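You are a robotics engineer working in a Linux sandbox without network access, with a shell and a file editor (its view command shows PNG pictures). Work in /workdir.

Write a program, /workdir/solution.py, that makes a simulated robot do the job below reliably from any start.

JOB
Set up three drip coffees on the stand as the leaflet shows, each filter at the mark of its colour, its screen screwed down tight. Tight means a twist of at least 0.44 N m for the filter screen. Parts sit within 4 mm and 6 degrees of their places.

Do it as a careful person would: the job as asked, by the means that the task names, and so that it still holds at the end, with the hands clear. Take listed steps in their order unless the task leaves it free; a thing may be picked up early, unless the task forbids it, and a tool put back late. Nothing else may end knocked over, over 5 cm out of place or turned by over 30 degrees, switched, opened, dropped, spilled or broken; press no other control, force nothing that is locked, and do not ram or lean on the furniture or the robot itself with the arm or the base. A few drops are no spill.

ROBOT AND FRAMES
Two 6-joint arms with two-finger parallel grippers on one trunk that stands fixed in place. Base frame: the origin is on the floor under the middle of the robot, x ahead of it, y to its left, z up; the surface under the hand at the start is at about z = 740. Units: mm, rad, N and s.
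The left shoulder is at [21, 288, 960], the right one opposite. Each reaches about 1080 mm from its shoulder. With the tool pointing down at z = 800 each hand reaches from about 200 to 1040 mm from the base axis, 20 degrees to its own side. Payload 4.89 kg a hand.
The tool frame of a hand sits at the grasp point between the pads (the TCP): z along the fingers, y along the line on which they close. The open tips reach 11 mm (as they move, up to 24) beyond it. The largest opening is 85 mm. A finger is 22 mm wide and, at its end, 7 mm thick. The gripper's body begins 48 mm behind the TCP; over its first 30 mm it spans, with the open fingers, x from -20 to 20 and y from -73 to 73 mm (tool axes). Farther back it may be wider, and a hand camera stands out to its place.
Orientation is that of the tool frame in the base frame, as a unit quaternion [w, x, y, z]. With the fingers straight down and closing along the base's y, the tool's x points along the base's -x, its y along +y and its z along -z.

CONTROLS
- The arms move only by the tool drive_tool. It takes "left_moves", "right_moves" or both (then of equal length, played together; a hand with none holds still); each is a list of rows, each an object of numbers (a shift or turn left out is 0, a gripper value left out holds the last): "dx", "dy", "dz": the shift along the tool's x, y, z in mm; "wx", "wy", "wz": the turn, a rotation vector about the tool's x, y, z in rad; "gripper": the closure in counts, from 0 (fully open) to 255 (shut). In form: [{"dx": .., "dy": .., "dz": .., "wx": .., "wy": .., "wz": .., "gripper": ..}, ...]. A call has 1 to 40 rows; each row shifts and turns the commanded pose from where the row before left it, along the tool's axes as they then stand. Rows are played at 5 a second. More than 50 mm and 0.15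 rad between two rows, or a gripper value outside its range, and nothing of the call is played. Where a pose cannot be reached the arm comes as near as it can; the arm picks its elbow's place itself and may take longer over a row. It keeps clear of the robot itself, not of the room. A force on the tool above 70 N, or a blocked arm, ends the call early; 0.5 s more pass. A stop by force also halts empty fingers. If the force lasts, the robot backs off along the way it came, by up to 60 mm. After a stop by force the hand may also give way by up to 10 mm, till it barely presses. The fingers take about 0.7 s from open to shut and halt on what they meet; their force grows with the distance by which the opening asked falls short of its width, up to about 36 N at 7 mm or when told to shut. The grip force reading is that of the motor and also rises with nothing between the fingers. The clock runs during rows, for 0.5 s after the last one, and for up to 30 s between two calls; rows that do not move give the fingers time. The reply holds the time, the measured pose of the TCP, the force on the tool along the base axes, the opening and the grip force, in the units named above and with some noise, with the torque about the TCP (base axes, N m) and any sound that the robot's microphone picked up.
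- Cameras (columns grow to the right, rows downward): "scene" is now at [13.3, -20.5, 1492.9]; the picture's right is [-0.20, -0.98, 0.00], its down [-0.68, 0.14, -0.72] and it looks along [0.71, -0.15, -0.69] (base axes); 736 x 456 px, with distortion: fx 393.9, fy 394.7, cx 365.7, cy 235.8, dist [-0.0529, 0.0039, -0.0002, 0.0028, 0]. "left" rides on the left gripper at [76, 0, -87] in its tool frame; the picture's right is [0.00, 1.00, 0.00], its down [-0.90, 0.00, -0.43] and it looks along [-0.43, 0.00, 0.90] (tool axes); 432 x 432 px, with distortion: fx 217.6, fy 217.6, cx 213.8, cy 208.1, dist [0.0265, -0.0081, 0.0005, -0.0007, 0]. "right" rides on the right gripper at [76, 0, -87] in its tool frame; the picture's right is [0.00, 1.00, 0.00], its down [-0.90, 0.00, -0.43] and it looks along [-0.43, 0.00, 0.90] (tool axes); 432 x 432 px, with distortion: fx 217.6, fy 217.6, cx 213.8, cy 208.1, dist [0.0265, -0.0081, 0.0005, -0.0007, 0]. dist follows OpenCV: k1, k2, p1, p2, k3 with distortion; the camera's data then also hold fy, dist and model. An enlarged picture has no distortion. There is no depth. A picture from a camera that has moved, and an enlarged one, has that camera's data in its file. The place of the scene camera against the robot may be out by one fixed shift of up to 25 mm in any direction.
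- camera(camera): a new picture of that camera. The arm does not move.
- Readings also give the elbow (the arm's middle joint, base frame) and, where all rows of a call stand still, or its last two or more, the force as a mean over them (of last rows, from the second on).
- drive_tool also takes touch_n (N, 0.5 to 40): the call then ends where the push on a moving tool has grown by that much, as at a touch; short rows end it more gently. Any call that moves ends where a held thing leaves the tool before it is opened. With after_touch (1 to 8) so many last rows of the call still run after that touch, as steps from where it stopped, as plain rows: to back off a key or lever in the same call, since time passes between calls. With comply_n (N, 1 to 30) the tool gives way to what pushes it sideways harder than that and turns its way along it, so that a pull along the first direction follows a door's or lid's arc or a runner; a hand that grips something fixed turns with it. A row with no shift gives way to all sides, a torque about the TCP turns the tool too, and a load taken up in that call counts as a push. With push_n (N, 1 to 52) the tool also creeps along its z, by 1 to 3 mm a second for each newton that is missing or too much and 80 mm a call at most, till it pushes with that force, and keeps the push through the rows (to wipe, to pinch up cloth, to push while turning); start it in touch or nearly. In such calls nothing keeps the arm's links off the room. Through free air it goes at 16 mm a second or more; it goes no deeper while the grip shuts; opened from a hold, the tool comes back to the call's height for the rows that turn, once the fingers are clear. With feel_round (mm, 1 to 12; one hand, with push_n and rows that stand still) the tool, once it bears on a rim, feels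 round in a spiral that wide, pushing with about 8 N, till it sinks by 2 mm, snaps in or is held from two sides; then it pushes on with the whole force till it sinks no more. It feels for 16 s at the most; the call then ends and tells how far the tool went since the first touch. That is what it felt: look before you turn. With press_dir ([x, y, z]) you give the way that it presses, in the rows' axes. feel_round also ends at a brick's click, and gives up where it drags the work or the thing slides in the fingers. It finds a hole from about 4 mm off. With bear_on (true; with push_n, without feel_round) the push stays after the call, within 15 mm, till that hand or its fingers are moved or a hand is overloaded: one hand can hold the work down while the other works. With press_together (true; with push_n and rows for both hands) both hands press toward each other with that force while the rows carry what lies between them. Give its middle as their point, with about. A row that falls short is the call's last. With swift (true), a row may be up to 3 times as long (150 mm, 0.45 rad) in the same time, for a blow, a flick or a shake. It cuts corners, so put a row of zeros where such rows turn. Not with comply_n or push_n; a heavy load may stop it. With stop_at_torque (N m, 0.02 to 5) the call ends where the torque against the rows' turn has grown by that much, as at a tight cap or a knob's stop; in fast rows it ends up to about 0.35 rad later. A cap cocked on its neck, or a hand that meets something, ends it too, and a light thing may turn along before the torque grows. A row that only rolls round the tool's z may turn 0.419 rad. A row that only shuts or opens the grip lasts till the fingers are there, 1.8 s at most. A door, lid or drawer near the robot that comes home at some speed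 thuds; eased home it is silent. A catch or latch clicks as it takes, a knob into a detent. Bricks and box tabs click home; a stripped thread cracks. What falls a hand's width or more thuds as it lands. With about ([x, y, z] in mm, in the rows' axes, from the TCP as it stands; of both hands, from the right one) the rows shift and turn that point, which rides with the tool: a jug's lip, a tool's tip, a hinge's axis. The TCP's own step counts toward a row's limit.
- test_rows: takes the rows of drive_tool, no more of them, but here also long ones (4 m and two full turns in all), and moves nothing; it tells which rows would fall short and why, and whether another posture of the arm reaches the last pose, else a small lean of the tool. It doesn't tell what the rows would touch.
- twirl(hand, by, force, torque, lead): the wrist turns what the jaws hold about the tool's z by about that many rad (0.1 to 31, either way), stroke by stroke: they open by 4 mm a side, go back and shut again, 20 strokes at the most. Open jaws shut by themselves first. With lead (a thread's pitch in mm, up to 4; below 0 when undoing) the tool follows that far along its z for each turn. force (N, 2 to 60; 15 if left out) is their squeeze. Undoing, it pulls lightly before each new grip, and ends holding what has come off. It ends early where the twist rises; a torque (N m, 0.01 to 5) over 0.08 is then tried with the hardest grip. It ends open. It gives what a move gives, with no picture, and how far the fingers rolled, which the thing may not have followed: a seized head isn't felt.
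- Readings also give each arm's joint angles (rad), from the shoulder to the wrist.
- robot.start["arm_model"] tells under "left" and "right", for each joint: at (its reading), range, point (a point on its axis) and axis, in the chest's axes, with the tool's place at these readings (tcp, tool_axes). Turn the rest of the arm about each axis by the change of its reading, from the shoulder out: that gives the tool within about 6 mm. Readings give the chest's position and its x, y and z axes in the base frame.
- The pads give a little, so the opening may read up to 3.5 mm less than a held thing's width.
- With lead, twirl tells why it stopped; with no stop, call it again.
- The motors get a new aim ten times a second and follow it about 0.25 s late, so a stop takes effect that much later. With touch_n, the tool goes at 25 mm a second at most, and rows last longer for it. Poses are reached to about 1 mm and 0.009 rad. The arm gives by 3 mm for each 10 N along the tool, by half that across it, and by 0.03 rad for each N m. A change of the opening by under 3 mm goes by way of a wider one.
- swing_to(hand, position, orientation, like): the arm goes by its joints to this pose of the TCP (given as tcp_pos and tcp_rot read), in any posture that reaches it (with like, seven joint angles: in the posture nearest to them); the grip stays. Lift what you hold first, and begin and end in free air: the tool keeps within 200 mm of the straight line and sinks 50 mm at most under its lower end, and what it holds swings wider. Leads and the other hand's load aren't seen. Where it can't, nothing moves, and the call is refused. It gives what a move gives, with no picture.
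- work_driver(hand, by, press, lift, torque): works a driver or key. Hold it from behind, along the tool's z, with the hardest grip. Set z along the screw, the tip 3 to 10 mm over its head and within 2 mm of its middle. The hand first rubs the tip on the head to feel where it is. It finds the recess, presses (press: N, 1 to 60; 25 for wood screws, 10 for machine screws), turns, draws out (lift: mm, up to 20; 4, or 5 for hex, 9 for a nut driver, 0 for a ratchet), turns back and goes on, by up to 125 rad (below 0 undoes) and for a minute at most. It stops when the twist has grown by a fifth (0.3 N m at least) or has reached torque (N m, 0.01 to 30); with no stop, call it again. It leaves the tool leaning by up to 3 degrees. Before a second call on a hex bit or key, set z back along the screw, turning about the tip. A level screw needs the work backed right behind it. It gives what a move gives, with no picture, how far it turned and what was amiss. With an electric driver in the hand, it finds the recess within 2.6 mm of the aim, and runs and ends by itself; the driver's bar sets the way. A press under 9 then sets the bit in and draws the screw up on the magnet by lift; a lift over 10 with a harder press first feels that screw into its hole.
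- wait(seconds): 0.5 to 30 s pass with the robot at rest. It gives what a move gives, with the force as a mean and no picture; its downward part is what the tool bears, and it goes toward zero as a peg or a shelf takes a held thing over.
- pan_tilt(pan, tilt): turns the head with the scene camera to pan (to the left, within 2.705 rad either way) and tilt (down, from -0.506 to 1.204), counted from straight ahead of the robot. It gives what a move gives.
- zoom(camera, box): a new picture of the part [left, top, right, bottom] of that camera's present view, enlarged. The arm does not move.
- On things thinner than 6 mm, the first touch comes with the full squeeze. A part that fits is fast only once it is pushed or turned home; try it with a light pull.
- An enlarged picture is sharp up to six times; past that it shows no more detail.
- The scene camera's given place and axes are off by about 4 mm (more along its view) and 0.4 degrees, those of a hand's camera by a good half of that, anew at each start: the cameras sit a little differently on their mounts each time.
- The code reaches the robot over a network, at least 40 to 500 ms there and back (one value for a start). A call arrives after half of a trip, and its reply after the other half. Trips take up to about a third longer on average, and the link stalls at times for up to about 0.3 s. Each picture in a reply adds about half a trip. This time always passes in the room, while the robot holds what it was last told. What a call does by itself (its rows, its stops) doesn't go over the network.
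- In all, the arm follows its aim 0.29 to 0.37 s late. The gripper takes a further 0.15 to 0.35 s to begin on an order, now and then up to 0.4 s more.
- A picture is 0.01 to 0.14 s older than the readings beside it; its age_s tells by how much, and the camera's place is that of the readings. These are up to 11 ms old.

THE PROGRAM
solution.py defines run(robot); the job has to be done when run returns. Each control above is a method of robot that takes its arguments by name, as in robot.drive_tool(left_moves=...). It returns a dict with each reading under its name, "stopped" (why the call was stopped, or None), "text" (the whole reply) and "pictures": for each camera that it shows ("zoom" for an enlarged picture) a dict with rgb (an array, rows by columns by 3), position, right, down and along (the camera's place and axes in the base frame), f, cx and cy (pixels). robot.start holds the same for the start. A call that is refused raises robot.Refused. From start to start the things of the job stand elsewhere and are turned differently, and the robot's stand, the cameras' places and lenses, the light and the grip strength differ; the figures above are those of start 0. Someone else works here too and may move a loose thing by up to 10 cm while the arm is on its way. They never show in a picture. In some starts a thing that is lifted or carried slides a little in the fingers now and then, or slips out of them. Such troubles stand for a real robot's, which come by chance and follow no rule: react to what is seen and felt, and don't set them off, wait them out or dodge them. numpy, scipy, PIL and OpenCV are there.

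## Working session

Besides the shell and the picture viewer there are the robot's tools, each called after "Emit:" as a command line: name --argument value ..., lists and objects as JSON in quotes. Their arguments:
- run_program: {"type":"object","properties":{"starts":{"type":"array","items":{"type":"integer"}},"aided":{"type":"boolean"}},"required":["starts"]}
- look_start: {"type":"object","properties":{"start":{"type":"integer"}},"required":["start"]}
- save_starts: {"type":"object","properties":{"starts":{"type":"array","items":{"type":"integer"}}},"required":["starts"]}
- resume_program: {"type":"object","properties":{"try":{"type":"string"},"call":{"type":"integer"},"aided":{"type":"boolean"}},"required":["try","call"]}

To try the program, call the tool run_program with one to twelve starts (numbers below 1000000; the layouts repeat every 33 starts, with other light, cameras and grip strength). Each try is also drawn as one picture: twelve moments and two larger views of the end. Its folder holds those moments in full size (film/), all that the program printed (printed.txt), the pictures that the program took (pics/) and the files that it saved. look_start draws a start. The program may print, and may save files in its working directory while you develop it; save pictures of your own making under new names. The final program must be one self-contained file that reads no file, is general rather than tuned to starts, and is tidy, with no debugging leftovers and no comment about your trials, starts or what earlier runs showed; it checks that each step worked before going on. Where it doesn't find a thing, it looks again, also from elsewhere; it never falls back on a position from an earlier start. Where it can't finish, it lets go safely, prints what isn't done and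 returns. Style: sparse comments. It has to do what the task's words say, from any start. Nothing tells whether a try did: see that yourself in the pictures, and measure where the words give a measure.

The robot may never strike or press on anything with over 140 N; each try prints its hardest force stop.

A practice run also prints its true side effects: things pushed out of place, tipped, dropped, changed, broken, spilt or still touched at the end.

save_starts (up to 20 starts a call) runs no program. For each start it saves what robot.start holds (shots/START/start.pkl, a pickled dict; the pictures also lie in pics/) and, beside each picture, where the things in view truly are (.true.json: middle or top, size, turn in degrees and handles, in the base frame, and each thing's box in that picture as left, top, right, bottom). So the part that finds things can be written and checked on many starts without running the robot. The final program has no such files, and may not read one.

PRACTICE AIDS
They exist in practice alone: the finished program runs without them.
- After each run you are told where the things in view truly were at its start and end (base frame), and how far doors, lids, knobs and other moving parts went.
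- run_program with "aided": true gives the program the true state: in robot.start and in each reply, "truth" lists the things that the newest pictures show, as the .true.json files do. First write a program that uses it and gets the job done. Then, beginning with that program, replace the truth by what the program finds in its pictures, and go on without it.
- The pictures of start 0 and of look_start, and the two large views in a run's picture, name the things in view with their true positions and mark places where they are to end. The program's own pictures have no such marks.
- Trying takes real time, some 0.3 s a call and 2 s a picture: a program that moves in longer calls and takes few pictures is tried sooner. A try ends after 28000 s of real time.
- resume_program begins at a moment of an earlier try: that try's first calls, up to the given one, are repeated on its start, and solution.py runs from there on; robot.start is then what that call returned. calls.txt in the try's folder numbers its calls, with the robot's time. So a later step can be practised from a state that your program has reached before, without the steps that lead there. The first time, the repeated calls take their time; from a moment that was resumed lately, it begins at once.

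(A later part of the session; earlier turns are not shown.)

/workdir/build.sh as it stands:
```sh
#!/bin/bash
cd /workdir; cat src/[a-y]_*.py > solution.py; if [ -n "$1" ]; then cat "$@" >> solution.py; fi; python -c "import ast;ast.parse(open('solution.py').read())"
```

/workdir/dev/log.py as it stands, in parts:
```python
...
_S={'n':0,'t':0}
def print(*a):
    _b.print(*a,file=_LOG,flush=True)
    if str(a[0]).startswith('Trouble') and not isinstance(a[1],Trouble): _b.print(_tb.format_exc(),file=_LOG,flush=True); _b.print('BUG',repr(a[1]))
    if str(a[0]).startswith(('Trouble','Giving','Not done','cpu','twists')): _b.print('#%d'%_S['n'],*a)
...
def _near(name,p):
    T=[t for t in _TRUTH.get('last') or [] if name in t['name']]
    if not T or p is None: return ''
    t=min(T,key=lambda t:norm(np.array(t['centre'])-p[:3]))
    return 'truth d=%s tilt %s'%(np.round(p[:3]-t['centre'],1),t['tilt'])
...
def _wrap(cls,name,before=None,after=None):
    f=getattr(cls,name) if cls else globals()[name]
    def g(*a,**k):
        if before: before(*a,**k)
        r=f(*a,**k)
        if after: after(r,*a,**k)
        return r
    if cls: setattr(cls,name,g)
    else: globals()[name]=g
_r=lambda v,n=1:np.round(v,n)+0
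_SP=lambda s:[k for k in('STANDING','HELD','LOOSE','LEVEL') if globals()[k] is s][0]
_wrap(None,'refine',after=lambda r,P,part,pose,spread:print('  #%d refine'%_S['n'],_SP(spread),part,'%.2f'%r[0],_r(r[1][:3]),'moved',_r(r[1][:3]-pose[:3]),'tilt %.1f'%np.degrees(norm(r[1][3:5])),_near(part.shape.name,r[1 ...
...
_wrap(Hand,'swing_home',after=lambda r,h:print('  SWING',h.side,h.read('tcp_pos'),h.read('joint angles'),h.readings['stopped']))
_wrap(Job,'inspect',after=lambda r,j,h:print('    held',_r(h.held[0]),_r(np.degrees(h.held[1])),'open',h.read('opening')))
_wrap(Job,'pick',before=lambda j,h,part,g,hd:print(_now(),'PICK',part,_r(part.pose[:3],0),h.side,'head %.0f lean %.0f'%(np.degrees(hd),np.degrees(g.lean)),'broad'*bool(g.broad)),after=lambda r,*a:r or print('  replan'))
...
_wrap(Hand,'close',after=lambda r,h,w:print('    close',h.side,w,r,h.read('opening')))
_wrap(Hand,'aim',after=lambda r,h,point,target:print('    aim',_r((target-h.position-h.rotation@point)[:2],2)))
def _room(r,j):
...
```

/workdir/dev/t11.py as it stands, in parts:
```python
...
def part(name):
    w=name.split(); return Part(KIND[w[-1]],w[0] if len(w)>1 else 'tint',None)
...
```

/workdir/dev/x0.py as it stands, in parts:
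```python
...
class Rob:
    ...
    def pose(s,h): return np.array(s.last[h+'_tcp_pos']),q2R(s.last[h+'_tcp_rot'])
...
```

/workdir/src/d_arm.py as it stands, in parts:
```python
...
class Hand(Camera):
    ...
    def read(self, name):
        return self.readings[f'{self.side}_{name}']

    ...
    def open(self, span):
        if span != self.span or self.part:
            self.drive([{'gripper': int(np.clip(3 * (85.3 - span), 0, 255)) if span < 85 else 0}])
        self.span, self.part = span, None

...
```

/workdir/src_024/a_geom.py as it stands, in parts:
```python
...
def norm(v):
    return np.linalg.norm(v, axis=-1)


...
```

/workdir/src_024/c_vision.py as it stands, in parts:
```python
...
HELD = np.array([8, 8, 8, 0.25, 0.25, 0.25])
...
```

```bash
cd /workdir && sed -n 1,360p src/f_job.py
```

```text
# ---------------------------------------------------------------- the job

SURE = 0.42
CERTAIN = 0.56
PUSH = 62.0
TIGHT, AMPLY_TIGHT = 0.47, 0.6


class Job:
    def __init__(self, robot):
        self.room, self.head = Room(), Head(robot)
        readings = dict(robot.start)
        self.hands = {side: Hand(robot, side, readings) for side in SIDES}
        self.twists, self.phantoms, self.tried = {}, [], ([], [], [])
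        self.begun, self.stand_moves, self.setbacks = False, 0, 0

    # ---- getting about

    def travel(self, hand, position, rotation, skip=(), alone=True):
        other = next(other for other in self.hands.values() if other is not hand)
        if alone:
            self.park(other)
        with self.room.minding(arm_balls(other.side, other.position, other.rotation, other.balls())):
            path = self.room.route(hand.side, (hand.position, hand.rotation), (position, rotation), hand.balls(), skip)
        if path is None:
            raise NoWay(f'no free way for the {hand.side} hand')
        if hand.follow(*path):
            raise Trouble(f'the {hand.side} hand was stopped on its way')
        if norm(hand.position - position) > 4 or norm(turn_vector(rotation @ hand.rotation.T)) > 0.02:
            hand.glide(position, rotation)
        if norm(hand.position - position) > 8:
            raise Trouble(f'the {hand.side} hand did not get there')

    def park(self, hand):
        place = PARKED[hand.side]
        if norm(hand.position - place) < 15:
            return
        if self.room.table is None:
            return hand.glide(place, tool(np.pi), 40)
        for _ in range(4):
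            with suppress(NoWay):
                return self.travel(hand, place, tool(np.pi), alone=False)
            if hand.position[2] < 1050:
                hand.glide(hand.position + 60 * UP - 30 * hand.rotation[:, 2])
        hand.swing_home()

    def viewpoint(self, hand, point, distance, roll=None):
        """(cost, position, rotation) of the best pose from which a hand's camera looks at a point."""
        rotations = np.concatenate([tool(HEADINGS, lean) for lean in LEANS[:6]])
        positions = point - rotations @ (CAMERA + distance * CAMERA_AXES[:, 2])
        spare, rolls, gap = self.room.judge(hand.side, positions, rotations, hand.balls())
        costs = strain(spare, rolls, gap - 15) + 6 * np.repeat(LEANS[:6], len(HEADINGS))
        best = np.argmin(costs if roll is None else costs + 8 * np.abs(rolls - roll))
        return costs[best], positions[best], rotations[best]

    def go_and_look(self, point, distance, roll=None):
        """Brings the handier hand's camera to look at a point; gives that hand, or None."""
        views = {hand: self.viewpoint(hand, point, distance, roll) for hand in self.hands.values()}
        for hand, (cost, position, rotation) in sorted(views.items(), key=lambda item: item[1][0]):
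            if cost < NEVER:
                with suppress(NoWay):
                    self.travel(hand, position, rotation)
                    return hand
        return None

    # ---- seeing

    def survey(self):
        """Finds the stand, the furniture and the loose parts with the head camera."""
        for hand in self.hands.values():
            self.park(hand)
        room, (wide, *thirds) = self.room, self.head.overview()
        xs, ys, height = np.arange(560, 1100, 8), np.arange(-700, 500, 8), TABLE + 12
        for picture in thirds[1], thirds[0], thirds[2]:
            score, stand = find_rigid(picture, STAND, xs, ys[picture.shows(grid([830], ys, [height]), 30)], height,
                                      np.arange(0, 360, 5), 6.0, FLAT + (0, 0, 15 * (room.stand is None), 0, 0, 0))
            if score > SURE:
                break
        if room.stand is None:
            if score < SURE:
                raise Trouble('the stand is not to be seen')
            self.head.correct((height - stand[2]) * UP)
            room.stand = np.r_[stand[:2], height, stand[3:]]
            self.read_marks(picture)
            room.table = find_rigid(wide, TABLE_TOP, np.arange(500, 760, 6), np.arange(-350, 150, 6), TABLE,
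                                    np.arange(-6, 7, 1.5), 6.0)[1]
        elif score > SURE and norm(room.wells(stand) - room.wells()).max() > 8:
            room.move_stand(stand)
        room.leaflet = find_rigid(wide, LEAFLET, np.arange(850, 1250, 10), np.arange(-500, 300, 10), TABLE,
                                  np.arange(-42, 43, 3), 8.0)[1]
        boards = [find_rigid(wide, BOARD, xs, room.table[1] + side * np.arange(80, 480, 8), TABLE + 4,
                             np.arange(-45, 46, 3), 7.0) for side in (1, -1)]
        room.boards = [pose for score, pose in boards if score > 0.3]
        self.note_parts(thirds, room.table[:2] + (340, 0), 800)
        if self.begun:
            self.hunt(self.head, thirds, room.table[:2] + (340, 0), 800)

    def read_marks(self, picture):
        stand = self.room.stand
        u, v = np.int32(picture.project(stand[:3] + np.array(MARKS) @ spin(stand[5]).T) + 0.5).T
        shares = picture.paints[:len(COLOURS), v, u].mean(1).T
        self.room.marks = [COLOURS[i] for i in linear_sum_assignment(-shares)[1]]

    def missing(self):
        """(shape, colour) of each part that has no known place."""
        wanted = [(shape, colour if shape in TINTED else 'tint') for shape in STEPS for colour in COLOURS]
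        for part in self.room.parts + [hand.part for hand in self.hands.values() if hand.part]:
            wanted.remove(part.kind)
        return wanted

    def note_parts(self, pictures, centre, radius):
        """Looks for parts that stand round a point of the table, and brings their places up to date."""
        room = self.room
        area = room.area(4, centre, radius)
        area = area[room.off_stand(area) > 5]
        near = [part for part in room.loose() if part.resting and norm(part.pose[:2] - centre) < radius + 110]
        new = [] if self.begun else self.missing()
        wanted = [part.kind for part in near] + new
        sights = [(score, Part(*kind, pose)) for picture in pictures for kind in dict.fromkeys(wanted)
                  for score, pose in find_parts(picture, *kind, area) if score > SURE]
        seen, others = [], [part for part in room.parts if part not in near]
        for _, part in sorted(sights, key=lambda sight: -sight[0]):
            if part.kind in wanted and not any(part.overlaps(other) for other in seen + others):
                wanted.remove(part.kind)
                seen.append(part)
        for kind in dict.fromkeys(part.kind for part in seen):
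            known, found = ([part for part in parts if part.kind == kind] for parts in (near, seen))
            cost = np.array([[min(norm(part.pose[:2] - other.pose[:2]), 300) for other in known]
                             + [130] * new.count(kind) for part in found])
            for i, j in zip(*linear_sum_assignment(cost)):
                if j >= len(known):
                    room.parts.append(found[i])
                elif cost[i, j] < 130:
                    known[j].pose = found[i].pose

    def locate(self, camera, kind, pose):
        """(score, pose) of a part that lies any way up near a pose, from a closer look."""
        picture = camera.close_up(kind[0], pose, 30)
        return best_of(find_fallen(picture, *kind, self.room.supports(4, pose[:2], 36), 1, 10))

    def hunt(self, camera, pictures, centre, radius):
        """Looks for missing parts that may lie any way up, also on the stand."""
        room = self.room
        supports = room.supports(6, centre, radius)
        fingers = np.concatenate([place_balls(hand.balls()[hand.balls()[:, 3] < 10], hand.position, hand.rotation)
                                  for hand in self.hands.values()])
        for kind in self.missing():
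            def rate(score, pose):
                if (pose is None or camera.hidden(pose[:3], fingers)
                        or any(Part(*kind, pose).overlaps(other) for other in room.parts)):
                    return -1
                return score - 0.15 * sum(norm(pose[:3] - spot) < 25 for spot in self.phantoms)

            leads = [lead for picture in pictures for lead in find_fallen(picture, *kind, supports, 12, 2)]
            leads = [lead for lead in sorted(leads, key=lambda lead: -rate(*lead))[:5] if rate(*lead) > 0.2]
            score, pose = best_of((rate(*sight), sight[1]) for sight in
                                  (self.locate(camera, kind, pose) for _, pose in leads))
            if score > max(SURE, CERTAIN - 0.05 * (self.setbacks - 1)):
                room.parts.append(Part(*kind, pose))
                self.adopt(room.parts[-1])

    def adopt(self, part):
        """A part that has come down right on its seat counts as set."""
        for well in self.room.open_wells(part):
            seat = self.room.seat(part.shape, well)
            if norm(part.pose[:3] - seat[:3]) < 14 and norm(part.pose[3:]) < 0.3 and self.setbacks < 4:
                part.pose, part.well = seat, well

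    def search(self):
        """Looks over the table with the hand cameras for parts that the head does not see."""
        room = self.room
        for point in [room.stand[:3], *(room.table[:3] + grid([150, 430], [-420, -140, 140, 420], [20]))]:
            hand = self.go_and_look(point, 340) if self.missing() else None
            if hand:
                pictures = [hand.picture(point, 230)]
                self.note_parts(pictures, point[:2], 230)
                if self.begun:
                    self.hunt(hand, pictures, point[:2], 230)

    def calibrate(self):
        """Each hand looks at the stand from several sides; that also shows how far off the head camera is."""
        room, stands = self.room, []
        for hand in self.hands.values():
            pictures = []
            for roll, distance in ((0, 330), (1.3, 230), (2.6, 330), (-1.5, 260)):
                cost, position, rotation = self.viewpoint(hand, room.stand[:3], distance, roll)
                if cost < NEVER:
                    with suppress(NoWay):
                        self.travel(hand, position, rotation)
                        pictures.append(hand.picture(room.stand[:3], 165))
            hand.mount, stand = calibrate(pictures, room.stand)
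            stands.append(stand)
        stand = np.r_[np.mean(stands, 0)[:5], stands[0][5]]
        shift = stand[:3] - room.stand[:3]
        self.head.correct(shift)
        room.stand = stand
        for pose in [room.table, room.leaflet] + room.boards + [part.pose for part in room.parts]:
            pose[:3] += shift

    def confirm(self, hand, part):
        """Measures a loose part from close by, and forgets it if it is not there."""
        picture = hand.close_up(part.shape, part.pose)
        score, pose = refine(picture, part, part.pose, LOOSE)
        level, upright = refine(picture, part, pose_of(pose[:3]), LEVEL)
        if level > score - 0.02 and not part.fallen:
            score, pose = level, upright
        if score < CERTAIN:
            other, elsewhere = self.locate(hand, part.kind, part.pose)
            score, pose = best_of([(score, pose), (other - 0.06, elsewhere)])
        if score < SURE:
            self.room.parts.remove(part)
            self.phantoms.append(part.pose[:3])
            raise Trouble(f'the {part} is not where it was')
        part.pose = pose

    def seated(self, hand, part, leeway):
        """Tells whether a part of a stack is seen level on its seat, and notes just where."""
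        filled = part.shape is CUP and len(self.room.stack(part.well)) > 3
        model, seat = Part(CUP_WITH_SCREEN, part.colour, part.pose) if filled else part, part.pose
        picture = hand.close_up(part.shape, seat)
        level, upright = refine(picture, model, seat, STANDING)
        if level < max(0.25, refine(picture, model, seat, LOOSE)[0] - 0.12) or norm(upright[:2] - seat[:2]) > leeway:
            return False
        part.pose = pose_of(np.r_[upright[:2], seat[2]])
        return True

    def review(self):
        """Looks at the top of each stack. A part that sits right from none of three sides is taken for loose."""
        room = self.room
        for top in [stack[-1] for stack in map(room.stack, range(3)) if stack and stack[-1].shape is not SCREEN]:
            doubts = 0
            for roll in (None, 1.5, -1.5):
                hand = self.go_and_look(top.pose[:3], 200, roll)
                if hand and self.seated(hand, top, 4):
                    break
                doubts += bool(hand)
            if doubts == 3:
                top.well = None
                self.confirm(hand, top)
                raise Trouble(f'the {top} does not sit right')

    def sight_stand(self, hand, x, reach, colour='tint'):
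        """Measures the stand by the piece of it that is near a place along its length."""
        stand = self.room.stand
        picture = hand.picture(stand[:3] + spin(stand[5]) @ (x, 0, 12), reach + 25)
        near = np.arange(-12, 13, 3)
        poses = stand + grid(near, near, [0], [0], [0], [-0.04, 0, 0.04])
        score, pose = picture.best_fit(STAND.piece(x, reach), poses, stand, SHIFTED, colour)
        if score < 0.3:
            raise Trouble('the stand is not where it was')
        self.room.move_stand(pose)

    # ---- taking and setting down

    def pick(self, hand, part, grip, heading):
        """Takes a part and lifts it. Gives False if a closer look calls for another plan."""
        room = self.room
        planned, rotation = grip.taking(part.pose, heading)
        hand.open(grip.opening)
        self.travel(hand, planned - BACK * rotation[:, 2], rotation)
        if part.resting:
            self.note_parts([hand.picture(part.pose[:3], 170)], part.pose[:2], 150)
        if norm(grip.taking(part.pose, heading)[0] - planned) > 30:
            return False
        self.confirm(hand, part)
        position, rotation = grip.taking(part.pose, heading)
        stops = position - np.outer((0, BACK / 2, BACK), rotation[:, 2])
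        spare, _, gap = room.judge(hand.side, stops, np.array([rotation] * 3), hand_balls(grip.opening), [part])
        if spare.min() < 2 or gap.min() < 2 or norm(stops[-1] - hand.position) > 45:
            return False
        above = position - grip.approach * rotation[:, 2]
        hand.glide(above, rotation)
        if grip.opening - grip.width < 10:
            hand.aim(np.zeros(3), above)
        if hand.feel(hand.position + (position - above), 4) or not hand.close(grip.width):
            hand.open(grip.opening)
            hand.back_off()
            raise Trouble(f'the fingers missed the {part}')
        room.parts.remove(part)
        middle = (part.pose[:3] - hand.position) @ hand.rotation
        hand.part, hand.grip = part, grip
        hand.held = middle * (1, 0, 1), unit(axis_of(part.pose) @ hand.rotation * (1, 0, 1))
        hand.glide(hand.position + 30 * UP, step=12)
        hand.check_hold()
        return True

    @staticmethod
    def inspect(hand):
        """Sees how the part sits in the fingers. One that has turned there has to be set down and taken anew."""
        part, position, rotation = hand.part, hand.position, hand.rotation
        expected = pose_of(position + rotation @ hand.held[0], rotation @ hand.held[1])
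        pinch = position + (tip_length(hand.span) - 7) * rotation[:, 2]
        score, pose = find_held(hand.close_up(part.shape, expected), part, expected, pinch, rotation[:, 1])
        if score > 0.35:
            hand.held = (pose[:3] - position) @ rotation, axis_of(pose) @ rotation
        middle, axis = hand.held
        lean = np.arctan2(axis[0], -axis[2])
        if abs(lean - hand.grip.lean) > 0.25:
            hand.grip = Grip(part.shape, lean, True, middle)
            raise Trouble(f'the {part} has turned in the fingers')

    def lower(self, hand, target, rim, leeway):
        """Brings the held part's foot level down on a target, past a rim so high above it; tells if it got there."""
        self.inspect(hand)
        foot, rotation = hand.foot(), swing(hand.rotation @ hand.held[1], UP) @ hand.rotation

        def height():
            return (hand.position + hand.rotation @ foot - target)[2]

        start = target + (rim + 3) * UP - rotation @ foot
        hand.glide(start, rotation, 12)
        hand.aim(foot, target)
        touched = rim > 8 and hand.feel(hand.position + (8.5 - height()) * UP)
        if not touched:
            hand.aim(foot, target)
            touched = hand.feel(hand.position - (height() + leeway + 3) * UP, 3, step=1.6)
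        hand.check_hold()
        if touched and height() < leeway:
            return True
        hand.glide(start + 10 * UP, step=12)
        return False

    def place(self, hand, heading, goal, well=None):
        """Sets the held part down at a pose: on a well's stack, or on a free spot."""
        room, part, grip = self.room, hand.part, hand.grip
        position, rotation = grip.setting(goal, heading)
        self.travel(hand, position + spin(heading) @ grip.lookout, rotation)
        if not grip.broad:
            self.inspect(hand)
        stack = [] if well is None else room.stack(well)
        if well is None:
            self.note_parts([hand.picture(goal[:3], 150)], goal[:2], 130)
            if any(norm(other.pose[:2] - goal[:2]) < other.shape.radius + part.shape.radius + 10
                   for other in room.parts):
                raise Trouble('the free spot is taken')
        elif not stack:
            self.sight_stand(hand, WELLS[well, 0], 70, room.marks[well])
        elif not self.seated(hand, stack[:3][-1], 9) and not self.setbacks:
            raise Trouble(f'the seat of the {part} is not where it was')
        goal = goal if well is None else room.seat(part.shape, well)
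        target = goal[:3] - part.shape.height / 2 * UP
        tops = [under.pose[2] + under.shape.height / 2 for under in stack]
        rim = 3 if well is None else max(tops + [TABLE + 24]) - target[2]
        self.travel(hand, grip.setting(goal, heading)[0] + (rim + 15) * UP, rotation)
        if grip.broad:
            hand.feel(hand.position - 30 * UP, 3)
        elif not any(self.lower(hand, target + nudge, rim, 9 if well is None else 1.8)
                     for nudge in np.r_[np.zeros((2, 3)), ring(1.0, 0, 4)]):
            raise Trouble(f'the {part} does not go home')
        if well is not None and part.shape is not SCREEN:
            # Each seat has about a millimetre of play; it is used to keep the stack over its well.
            off = (room.wells()[well] - target) * (1, 1, 0)
            hand.aim(hand.foot(), target + off / max(norm(off), 1))
        part.pose, part.well = goal.copy(), well
        room.parts.append(part)
        hand.open(min(85, hand.span + 10))
        hand.back_off()
        if well is None:
```

```bash
cd /workdir && sed -n 361,700p src/f_job.py
```

```text
            self.confirm(hand, part)
        elif part.shape is not SCREEN and not self.seated(hand, part, 3.5):
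            raise Trouble(f'the {part} may not sit right')

    def carry(self, part, plans, goal, well=None):
        """Follows the first of the (cost, side, grip, heading, heading) plans that has a free way."""
        first = self.setbacks // 2 * 3 % len(plans)
        for _, side, grip, take, give in plans[first:] + plans[:first]:
            (p0, r0), (p1, r1) = grip.taking(part.pose, take), grip.setting(goal, give)
            if self.room.route(side, (p0 + 30 * UP, r0), (p1 + spin(give) @ grip.lookout, r1), grip.balls, [part]):
                try:
                    taken = self.pick(self.hands[side], part, grip, take)
                except NoWay:
                    continue
                if taken:
                    self.place(self.hands[side], give, goal, well)
                return
        raise NoWay(f'no free way for the {part}')

    def costs(self, part, pose, setting, skip=()):
        choices = grips(part.shape, part.fallen)
        return {side: grip_costs(self.room, side, choices, pose, [part, *skip], setting) for side in SIDES}

    @staticmethod
    def least(costs):
        return min(cost.min() for cost, _ in costs.values())

    @staticmethod
    def plans(part, take, give):
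        return sorted(((cost, side, *rest) for side in SIDES
                       for cost, *rest in transfers(grips(part.shape, part.fallen), take[side], give[side])),
                      key=lambda plan: plan[0])

    def detour(self, part, near, onward=None):
        """(cost, plans, spot) for moving a part to a free spot, from which it may have to go on."""
        take, options = self.costs(part, part.pose, False), [(NEVER, [], None)]
        for rank, spot in enumerate(free_spots(self.room, part, near)):
            first = self.plans(part, take, self.costs(part, spot, True))
            second = self.plans(part, self.costs(part, spot, False), onward) if first and onward else [(0,)]
            if first and second:
                options.append((first[0][0] + second[0][0] + 0.2 * rank, first, spot))
        return min(options, key=lambda option: option[0])

    def make_way(self, point, works):
        """Moves aside a loose part near the point, without which the thing to be done works; tells if there is one."""
        room = self.room
        near = sorted(room.loose(), key=lambda part: norm(part.pose[:2] - point))
        for skip in [[part] for part in near[:6]] + [near[:count] for count in range(2, len(near) + 1)]:
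            for part in skip if works(skip) else ():
                aside = room.table[:2] + (170, np.copysign(380, part.pose[1] - room.stand[1]))
                _, plans, spot = self.detour(part, aside)
                if plans:
                    self.carry(part, plans, spot)
                    return True
        return False

    def uncover(self, part, pose, setting, seat=()):
        """Clears the way for taking a part, or for setting it down."""
        def works(skip):
            return part not in skip and self.least(self.costs(part, pose, setting, [*seat, *skip])) < NEVER

        if not self.make_way(pose[:2], works):
            raise Trouble(f'there is no room to move the {part}')

    def put_right(self, part):
        """Stands a part that has fallen over, or lies on the stand, on a free spot."""
        near = self.room.table[0] + 130, part.pose[1]
        _, plans, spot = self.detour(part, near)
        if plans:
            return self.carry(part, plans, spot)
        hand = self.go_and_look(part.pose[:3], 200, (None, 1.5, -1.5)[self.setbacks % 3])
        if hand:
            self.confirm(hand, part)
        if self.least(self.costs(part, part.pose, False)) >= NEVER:
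            self.uncover(part, part.pose, False)
        elif not self.detour(part, near)[1]:
            raise Trouble(f'the {part} cannot be stood up')

    def add_one(self, shape):
        """Brings one more part of this shape to its stack, or at least nearer to it."""
        room = self.room
        pairs = [(part, well) for part in room.loose() if part.shape is shape for well in room.open_wells(part)]
        if not pairs:
            raise Trouble(f'a {shape.name} is missing')
        takes = {part: self.costs(part, part.pose, False) for part in dict(pairs)}
        seats = [room.stack(well)[2:3] + room.stack(well)[-1:] for well in range(3)]
        gives = {well: self.costs(part, room.seat(shape, well), True, seats[well])
                 for well, part in {well: part for part, well in pairs}.items()}

        def rank(option):
            """Far wells come first, so that no hand has to reach over a finished one."""
            plans, part, well = option
            if not plans:
                return NEVER + self.least(takes[part])
            return plans[0][0] - norm(room.wells()[well, :2] - ARM_BASE[:2] * (1, SIDES[plans[0][1]])) / 15

        plans, part, well = min(((self.plans(part, takes[part], gives[well]), part, well) for part, well in pairs),
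                                key=rank)
        direct = plans[0][0] if plans else NEVER
        if direct > 20 or self.setbacks > 3:
            cost, first, spot = self.detour(part, (room.table[0] + 70, room.stand[1]), gives[well])
            if first and (cost + 2 < direct or self.setbacks > 3):
                return self.carry(part, first, spot)
        if plans:
            self.carry(part, plans, room.seat(shape, well), well)
        elif self.least(gives[well]) < NEVER:
            self.uncover(part, part.pose, False)
        else:
            self.uncover(part, room.seat(shape, well), True, seats[well])

    # ---- the stand

    def bring_stand(self):
        """Shifts the empty stand, by the web between two wells, to where both hands can work on every well."""
        room = self.room
        for limit in (15, 19, 26):
            goal = stand_move(room, limit)
            if goal is not None:
                break
            if self.make_way(room.stand[:2], lambda skip: stand_move(room, limit, skip) is not None):
                return
        else:
            raise Trouble('there is no room to work on the stand')
        self.stand_moves += 1

        def web(stand, x, rise):
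            return stand[:3] + spin(stand[5]) @ (x, 8, 21.5 + rise)

        options = []
        for side, x, quarter in product(SIDES, (-47, 47), (-np.pi / 2, np.pi / 2)):
            stops = [(web(pose, x, rise), tool(pose[5] + quarter))
                     for pose in (room.stand, goal) for rise in (16, BACK)]
            spare, roll, gap = room.judge(side, *map(np.array, zip(*stops)), hand_balls(62))
            options.append((strain(spare, roll, gap).max() + NEVER * (np.ptp(roll) > 2), side, x, quarter))
        cost, side, x, quarter = min(options)
        if cost >= NEVER:
            raise Trouble('the stand cannot be taken')
        hand = self.hands[side]
        hand.open(62)
        self.travel(hand, web(room.stand, x, BACK), tool(room.stand[5] + quarter))
        self.sight_stand(hand, x, 100)
        hand.glide(web(room.stand, x, 16), tool(room.stand[5] + quarter))
        if not hand.feel(hand.position - 16 * UP) and hand.close(43):
            hand.glide(hand.position + 5 * UP)
            hand.move(np.r_[web(goal, x, 0)[:2], hand.position[2]], tool(goal[5] + quarter), step=4, touch_n=8)
            hand.feel(hand.position - 10 * UP, 8)
            angle = np.arctan2(hand.rotation[1, 0], hand.rotation[0, 0]) - quarter
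            room.stand = np.r_[(hand.position - spin(angle) @ (x, 8, 0))[:2], room.stand[2:5], angle]
        hand.open(62)
        hand.glide(hand.position + (BACK + 30) * UP)
        self.sight_stand(hand, x, 100)

    # ---- screwing

    def tighten(self, well):
        """One hand holds the cup while the other screws the screen down."""
        room = self.room
        plan = screwing_plan(room, well, tried=self.tried[well])
        if plan is None:
            if not self.make_way(room.wells()[well, :2], lambda skip: screwing_plan(room, well, skip) is not None):
                raise Trouble('there is no room to screw the screen down')
            return
        _, turner, holder, (position, rotation), stroke, deep = plan
        turner, holder, ahead = self.hands[turner], self.hands[holder], rotation[:, 2]
        cup, screen = room.stack(well)[2:]
        self.tried[well].append(ahead)
        turner.open(26)
        self.travel(turner, np.r_[cup.pose[:2], KNOB_HEIGHT + 20], tool(stroke[0]), [screen])
        holder.open(70)
        self.travel(holder, position - BACK * ahead, rotation, alone=False)
        try:
            holder.glide(position - 45 * ahead, rotation)
            holder.aim(np.zeros(3), position, ahead)
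            if holder.feel(position, 5) or norm(holder.position - position) > 5:
                raise Trouble(f'the {holder.side} arm does not get to the {cup}')
            if not holder.close(56):
                raise Trouble(f'the fingers missed the {cup}')
            across = unit(holder.rotation[:2, 1])
            centre = cup.pose[:2] + ((holder.position[:2] - cup.pose[:2]) @ across) * across
            self.run_down(turner, centre, stroke, deep)
            self.twists[well] = self.wrench(turner)
            screen.pose[2] = SEATS[SCREEN] - THREAD + SCREEN.height / 2
        finally:
            turner.ease()
            turner.open(19)
            turner.move(np.r_[turner.position[:2], KNOB_HEIGHT + 20], step=12)
            holder.open(70)
            holder.back_off()
            self.park(holder)

    def run_down(self, hand, centre, stroke, deep):
        """Turns the knob stroke by stroke until it resists, and ends with the fingertips on the screen's disc."""
        def heading():
            angle = np.arctan2(hand.rotation[1, 0], hand.rotation[0, 0]) - stroke.mean()
            return stroke.mean() + (angle + np.pi) % (2 * np.pi) - np.pi

        def roll_to(goal):
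            rows = int(abs(goal - heading()) / 0.4) + 1
            if hand.drive([{'wz': (heading() - goal) / rows}] * rows):
                raise Trouble('the wrist was stopped')

        tips, turned, stalls, count = np.array([0, 0, 20.0]), 0.0, 0, int((stroke[0] - stroke[1]) / 0.2)
        while turned < 32 and stalls < 5:
            roll_to(stroke[0])
            hand.glide(np.r_[centre, KNOB_HEIGHT - min(1 + turned / 3.5, THREAD)], tool(stroke[0]), 8)
            hand.aim(tips, np.r_[centre, 0])
            if not hand.close(16):
                raise Trouble('the fingers missed the knob')
            stopped = hand.drive([{'dz': 0.5}] + [{'wz': 0.2, 'dz': 0.057}] * count, stop_at_torque=0.15)
            turned += stroke[0] - heading()
            hand.open(19 if stopped else 24)
            if stopped:
                roll_to(deep)
                hand.aim(tips, np.r_[centre, 0])
                hand.feel(np.r_[hand.position[:2], DISC_HEIGHT - 4], 6)
                if hand.position[2] < DISC_HEIGHT + (4 if stalls and turned > 16 else 1.8):
                    return
                hand.glide(np.r_[hand.position[:2], KNOB_HEIGHT - 2], step=10)
                stalls += 1
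        raise Trouble('the screen does not screw down')

    @staticmethod
    def wrench(hand):
        """Tightens the screen and gives the twist reached. The knob alone slips, so the tips bear on the disc too."""
        start, rotation, best = hand.position, hand.rotation, 0.0
        for attempt in range(4):
            if attempt:
                hand.glide(hand.position + 3 * UP)
                hand.glide(start + 3 * UP, rotation)
                hand.feel(start - 3 * UP, 6)
            if not hand.close(16):
                raise Trouble('the fingers missed the knob')
            twists = [0.0, 0.0]
            for row in range(25):
                lack = PUSH - hand.push()
                if best > AMPLY_TIGHT or hand.drive([{'dz': min(0.22 * lack, 7), 'wz': 0.06 * (row > 2)}]):
                    break
                twists.append(hand.read('wrist_torque')[2])
                best = max(best, np.mean(twists[-3:]))
            hand.ease()
            hand.open(19)
            if best > AMPLY_TIGHT - 0.045 * (attempt + 1):
                break
        return best

    # ---- the whole

    def advance(self):
        """Takes the next step; tells whether there was one."""
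        room = self.room
        depths = [len(room.stack(well)) for well in range(3)]
        strays = [part for part in room.loose() if part.fallen or room.off_stand(part.pose) < 0]
        unscrewed = [well for well in range(3) if depths[well] == 4 and well not in self.twists]
        if strays:
            self.put_right(max(strays, key=lambda part: part.pose[2]))
        elif not any(depths) and self.stand_moves < 3 and not workable(room, room.stand, 19):
            self.bring_stand()
        elif unscrewed:
            self.tighten(unscrewed[0])
        elif min(depths) < len(STEPS):
            self.add_one(STEPS[min(depths)])
        else:
            return False
        return True

    def set_aside(self, hand):
        """Puts what a hand still holds on a free spot, or failing that straight down."""
        part, options = hand.part, []
        roll = posture(hand.side, hand.position, hand.rotation)[1]
        for spot in free_spots(self.room, part, hand.position[:2]):
            cost, rolls = grip_costs(self.room, hand.side, [hand.grip], spot, [], True)
            cost = cost[0] + np.abs(rolls[0] - roll)
            options.append((cost.min(), HEADINGS[np.argmin(cost)], spot))
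        for cost, heading, spot in sorted(options, key=lambda option: option[0]):
            if cost < NEVER:
                with suppress(NoWay):
                    return self.place(hand, heading, spot)
        hand.feel(np.r_[hand.position[:2], TABLE])
        hand.open(hand.grip.opening)
        hand.back_off()

    def empty_hands(self):
        for hand in self.hands.values():
            if hand.part and hand.holds():
                self.set_aside(hand)
            elif hand.part:
                hand.open(hand.grip.opening)

    def look_round(self):
        self.survey()
        if not self.begun:
            self.calibrate()
        self.search()
        self.begun = True
        self.review()

    def work(self):
        mishaps, upset = 0, True
        for _ in range(120):
            try:
                if upset:
                    self.empty_hands()
                    self.look_round()
                    upset = False
                if not self.advance():
                    return self.review()
                self.setbacks = 0
            except Exception as trouble:
                print('Trouble:', trouble)
                mishaps, self.setbacks, upset = mishaps + 1, self.setbacks + 1, True
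                if mishaps > 16 or self.setbacks > 6:
                    break
        print('Giving up.')

    def leave(self):
        for _ in range(2):
            try:
                self.empty_hands()
                for hand in self.hands.values():
                    self.park(hand)
                return
            except Exception as trouble:
                print('Trouble:', trouble)

    def report(self):
        for well in range(3):
            undone = [shape.name for shape in STEPS[len(self.room.stack(well)):]]
            undone += ['screwing the screen tight'] * bool(self.twists.get(well, 0) < TIGHT)
            if undone:
                print(f'Not done at well {well + 1}:', ', '.join(undone))


def run(robot):
    job = Job(robot)
    job.work()
    job.leave()
    job.report()
```

```bash
cd /workdir && cat dev/sim.py; cat dev/off.py; cat /tmp/f.sh; cat /tmp/ed.py; ls runs | tail -14
```

```text
"""Whole job in the kinematic mock with perfect sight."""
import sys; sys.path.insert(0,'/workdir/dev')
import mock
from mock import *
V=[0]
def say(*a):
    if V[0]: print(*a,flush=True)
class Bot2(Bot):
    job=None; low=[]
    def rd(s):
        d=super().rd()
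        for k in SIDES: d[k+'_ft_force']=[0,0,0]; d[k+'_opening']=50
        return d
    def zoom(s,**k): s.calls+=1; return None
def setup(f):
    b=Bot2(); j=Job(b); j.room=load_room(f); j.begun=True; j.log=[]
    j.look_round=lambda:[j.park(h) for h in j.hands.values()]
    j.note_parts=lambda *a:None; j.confirm=lambda *a:None; j.seated=lambda *a:True; j.inspect=lambda *a:None; j.sight_stand=lambda *a:None
    for h in j.hands.values():
        h.picture=lambda *a:None; h.holds=lambda:True
        def feel(p,force=4,step=3.5,h=h):
            name=sys._getframe(1).f_code.co_name
            if name=='lower' and step==1.6:
                L=sys._getframe(1).f_locals; h.move(p+(L['leeway']+3)*UP); return True
            if name=='bring_stand' and force==8: h.move(p+5*UP); return True
            h.move(p); return False
        h.feel=feel
    j.run_down=lambda h,c,st,deep:(h.glide(np.r_[c,KNOB_HEIGHT]),h.drive([{'wz':(st[0]-deep)/20}]*20),h.glide(np.r_[c,DISC_HEIGHT]))
    j.wrench=lambda *a:0.56
    for n in ('carry','bring_stand','tighten','make_way','put_right'):
        def w(*a,f=getattr(j,n),n=n):
            t=time.time()
            if n=='carry':
                p=a[1][0]; j.log.append('%s%s:%.0f'%(a[0].shape.name[:2],'*' if len(a)<4 else '',p[0])); say('carry',a[0],np.round(a[0].pose[:3]),'->',np.round(a[2][:3]),'%.1f'%p[0],p[1],np.round(np.degrees([p[2].lean,p[3],p[4]])))
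            elif n=='tighten':
                p=screwing_plan(j.room,a[0]); j.log.append('T:%.0f'%(p[0] if p else -1))
            else: j.log.append(n)
            s0=j.room.stand.copy(); r=f(*a)
            if n=='bring_stand': d=j.room.stand-s0; j.log.append('(%.0f,%.0f,%.0f)'%(d[0],d[1],np.degrees(d[5])))
            return r
        setattr(j,n,w)
    return b,j
if __name__=='__main__':
    V[0]='-v' in sys.argv
    for f in [a for a in sys.argv[1:] if a[0]!='-']:
        b,j=setup(f); t=time.time()
        j.work(); j.leave(); j.report()
        print(f.split('/')[1],'%.0fs cpu, robot %.0f s'%(time.time()-t,b.rd()['t']),' '.join(j.log),flush=True)
"""Offsets of each part from its well's axis, true and as estimated."""
import sys,re,glob; import numpy as np
np.set_printoptions(suppress=True,precision=1,linewidth=220,floatmode='fixed',sign=' ')
vec=lambda s:np.array([float(x) for x in s.split()])
rows=[];est=[]
for f in sys.argv[1:]:
    W={}; well=None
    for l in open(f):
        m=re.search(r'PLACE (.*?) \[(.*)\] (\w+) head',l)
        if m: carried=m[1].split()[-1]; well=m[3]
        if 'REVIEW' in l or 'PICK' in l: well=None
        if well in(None,'None'): continue
        m=re.search(r'#\d+ stand \[(.*?)\] truth d=\[(.*?)\]',l)
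        if m:
            s=vec(m[1]); d=vec(m[2]); x=(int(well)-1)*94; W.setdefault(well,{})['sd']=d[:2]
        m=re.match(r'\s+#(\d+) refine STANDING (.*?) (-?\d\.\d\d) \[(.*?)\] moved \[(.*?)\] tilt (\S+) truth d=\[(.*?)\]',l)
        if m:
            n=m[2].split()[-1]; e=vec(m[4])[:2]; key=n if n==carried else n+'@'+carried
            W[well][key]=(e,e-vec(m[7])[:2])
            if key=='glass': W[well]['axis']=e-vec(m[5])[:2]
    for w,D in sorted(W.items()):
        K=['glass','saucer','cup','cup@lid','lid']
        if all(k in D for k in K):
            t=np.array([D[k][1]-(D['axis']-D['sd']) for k in K]); e=np.array([D[k][0]-D['axis'] for k in K]); rows.append(t); est.append(e)
            print(f.split('/')[1],w,'true',*t,'|',np.linalg.norm(t,axis=1))
R=np.array(rows); print('rms true',np.sqrt((R**2).sum(-1).mean(0)),'max',np.linalg.norm(R,axis=-1).max(0),'steps',np.sqrt((np.diff(R,axis=1)**2).sum(-1).mean(0)))
R=np.array(est); print('rms est',np.sqrt((R**2).sum(-1).mean(0)),'max',np.linalg.norm(R,axis=-1).max(0),'steps',np.sqrt((np.diff(R,axis=1)**2).sum(-1).mean(0)))
#!/bin/bash
grep -v "\['hardest press\|\['stops so far\|^    aim" "$1" | cut -c1-${2:-200}
def sub(f,a,b,n=1):
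    f='/workdir/src/'+f
    s=open(f).read(); assert s.count(a)==n,(f,a,s.count(a)); open(f,'w').write(s.replace(a,b))
def between(f,a,b,new):
    f='/workdir/src/'+f
    s=open(f).read(); assert s.count(a)==1,(a,s.count(a)); i=s.index(a); j=s.index(b,i+1); open(f,'w').write(s[:i]+new+s[j:])
023_start5
023_start7
024_start0
024_start1
024_start10
024_start12
024_start14
024_start15
024_start16
024_start17
024_start18
024_start19
024_start2
024_start7
```

```bash
cd /workdir && python - <<'E'
s=open('dev/log.py').read()
s=s.replace("('STANDING','HELD','LOOSE','LEVEL')","('STANDING','LOOSE','LEVEL')")
s=s.replace("""    if cls: setattr(cls,name,g)
""","""    if cls: setattr(cls,name,staticmethod(g) if isinstance(cls.__dict__.get(name),staticmethod) else g)
""")
s=s.replace("_wrap(Job,'inspect',after=lambda r,j,h:print(","_wrap(None,'find_held',after=lambda r,P,part,pose,*a:print('  #%d refine HELD'%_S['n'],part,'%.2f'%r[0],_r(r[1][:3]),'moved',_r(r[1][:3]-pose[:3]),'tilt %.1f'%np.degrees(norm(r[1][3:5])),_near(part.shape.name,r[1])))\n_wrap(Job,'inspect',after=lambda r,h:print(")
s=s.replace("_wrap(Hand,'aim',after=lambda r,h,point,target:","_wrap(Hand,'aim',after=lambda r,h,point,target,way=None:")
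open('dev/log.py','w').write(s)
E
./build.sh && export OMP_NUM_THREADS=1 OPENBLAS_NUM_THREADS=1 && time python dev/sim.py runs/024_start{0,1,12,14}/room.pkl
```

```text
024_start0 10s cpu, robot 499 s bring_stand (-20,10,9) gl:9 gl:6 gl:5 sa:6 sa:3 sa:4 cu:6 cu:9 cu:5 sc:4 T:14 sc:4 T:11 sc:3 T:10 li:6 li:4 li:3
024_start1 15s cpu, robot 506 s bring_stand (-50,-0,9) gl:4 gl:5 gl:8 sa:4 sa:5 sa:6 cu:5 cu:8 cu:7 sc:5 T:13 sc:4 T:11 sc:3 T:10 li:5 li:4 li:3
   !! out of reach right [ 863.  -68. 1009.] -3.2
024_start12 8s cpu, robot 530 s bring_stand (-20,0,-351) gl:7 gl:6 gl:9 sa:8 sa:4 sa:4 cu:4 cu:8 cu:6 sc:5 T:13 sc:5 T:13 sc:4 T:13 li:5 li:5 li:4
024_start14 7s cpu, robot 468 s gl:7 gl:6 gl:5 sa:5 sa:4 sa:7 cu:5 cu:5 cu:3 sc:4 T:12 sc:4 T:12 sc:4 T:12 li:4 li:4 li:3
real	0m40.187s
user	0m39.946s
sys	0m0.204s
```

```bash
cd /workdir && for d in runs/01[5-9]_* runs/02*; do n=$(grep -c "slipped out" $d/log.txt 2>/dev/null); t=$(grep -c "^Trouble" $d/log.txt 2>/dev/null); echo "$d slips=$n troubles=$t"; done | awk '{printf "%s; ", $0} END {print ""}' | sed 's#runs/##g'
```

```text
015_start0 slips= troubles=; 015_start1 slips= troubles=; 015_start2 slips= troubles=; 015_start3 slips= troubles=; 016_start3 slips= troubles=; 017_start3 slips= troubles=; 018_start0 slips=0 troubles=9; 018_start1 slips=0 troubles=10; 018_start10 slips=0 troubles=9; 018_start11 slips=0 troubles=9; 018_start16 slips=0 troubles=10; 018_start2 slips=0 troubles=10; 018_start4 slips=0 troubles=9; 018_start5 slips=0 troubles=9; 018_start6 slips=0 troubles=9; 018_start7 slips=0 troubles=10; 018_start8 slips=0 troubles=9; 018_start9 slips=0 troubles=10; 019_start9 slips= troubles=; 020_start8 slips= troubles=; 021_start7 slips=0 troubles=9; 021_start8 slips=0 troubles=8; 022_start10 slips=0 troubles=7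; 022_start16 slips=0 troubles=7; 022_start5 slips=0 troubles=8; 023_start10 slips=0 troubles=9; 023_start13 slips=0 troubles=0; 023_start16 slips=0 troubles=7; 023_start2 slips=0 troubles=8; 023_start5 slips=0 troubles=11; 023_start7 slips=0 troubles=7; 024_start0 slips=0 troubles=1; 024_start1 slips=0 troubles=1; 024_start10 slips=0 troubles=0; 024_start12 slips=0 troubles=3; 024_start14 slips=0 troubles=1; 024_start15 slips=0 troubles=0; 024_start16 slips=0 troubles=1; 024_start17 slips=0 troubles=0; 024_start18 slips=0 troubles=0; 024_start19 slips=0 troubles=0; 024_start2 slips=0 troubles=1; 024_start7 slips=0 troubles=1; 
```

```bash
cd /workdir && ./build.sh dev/log.py && python -c "
import ast,sys
src=open('solution.py').read()
import os; os.chdir('/tmp')
exec(compile(src,'s','exec'),{'__name__':'x'})
print('loads')"; grep -h "^Trouble" runs/024*/log.txt
```

```text
loads
Trouble: the stand is not where it was
Trouble: the stand is not where it was
Trouble: the screen does not go home
Trouble: the right arm does not get to the red cup
Trouble: the left arm does not get to the blue cup
Trouble: the left arm does not get to the gold cup
Trouble: the left arm does not get to the blue cup
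Trouble: the glass is not where it was
Trouble: the right arm does not get to the red cup
```

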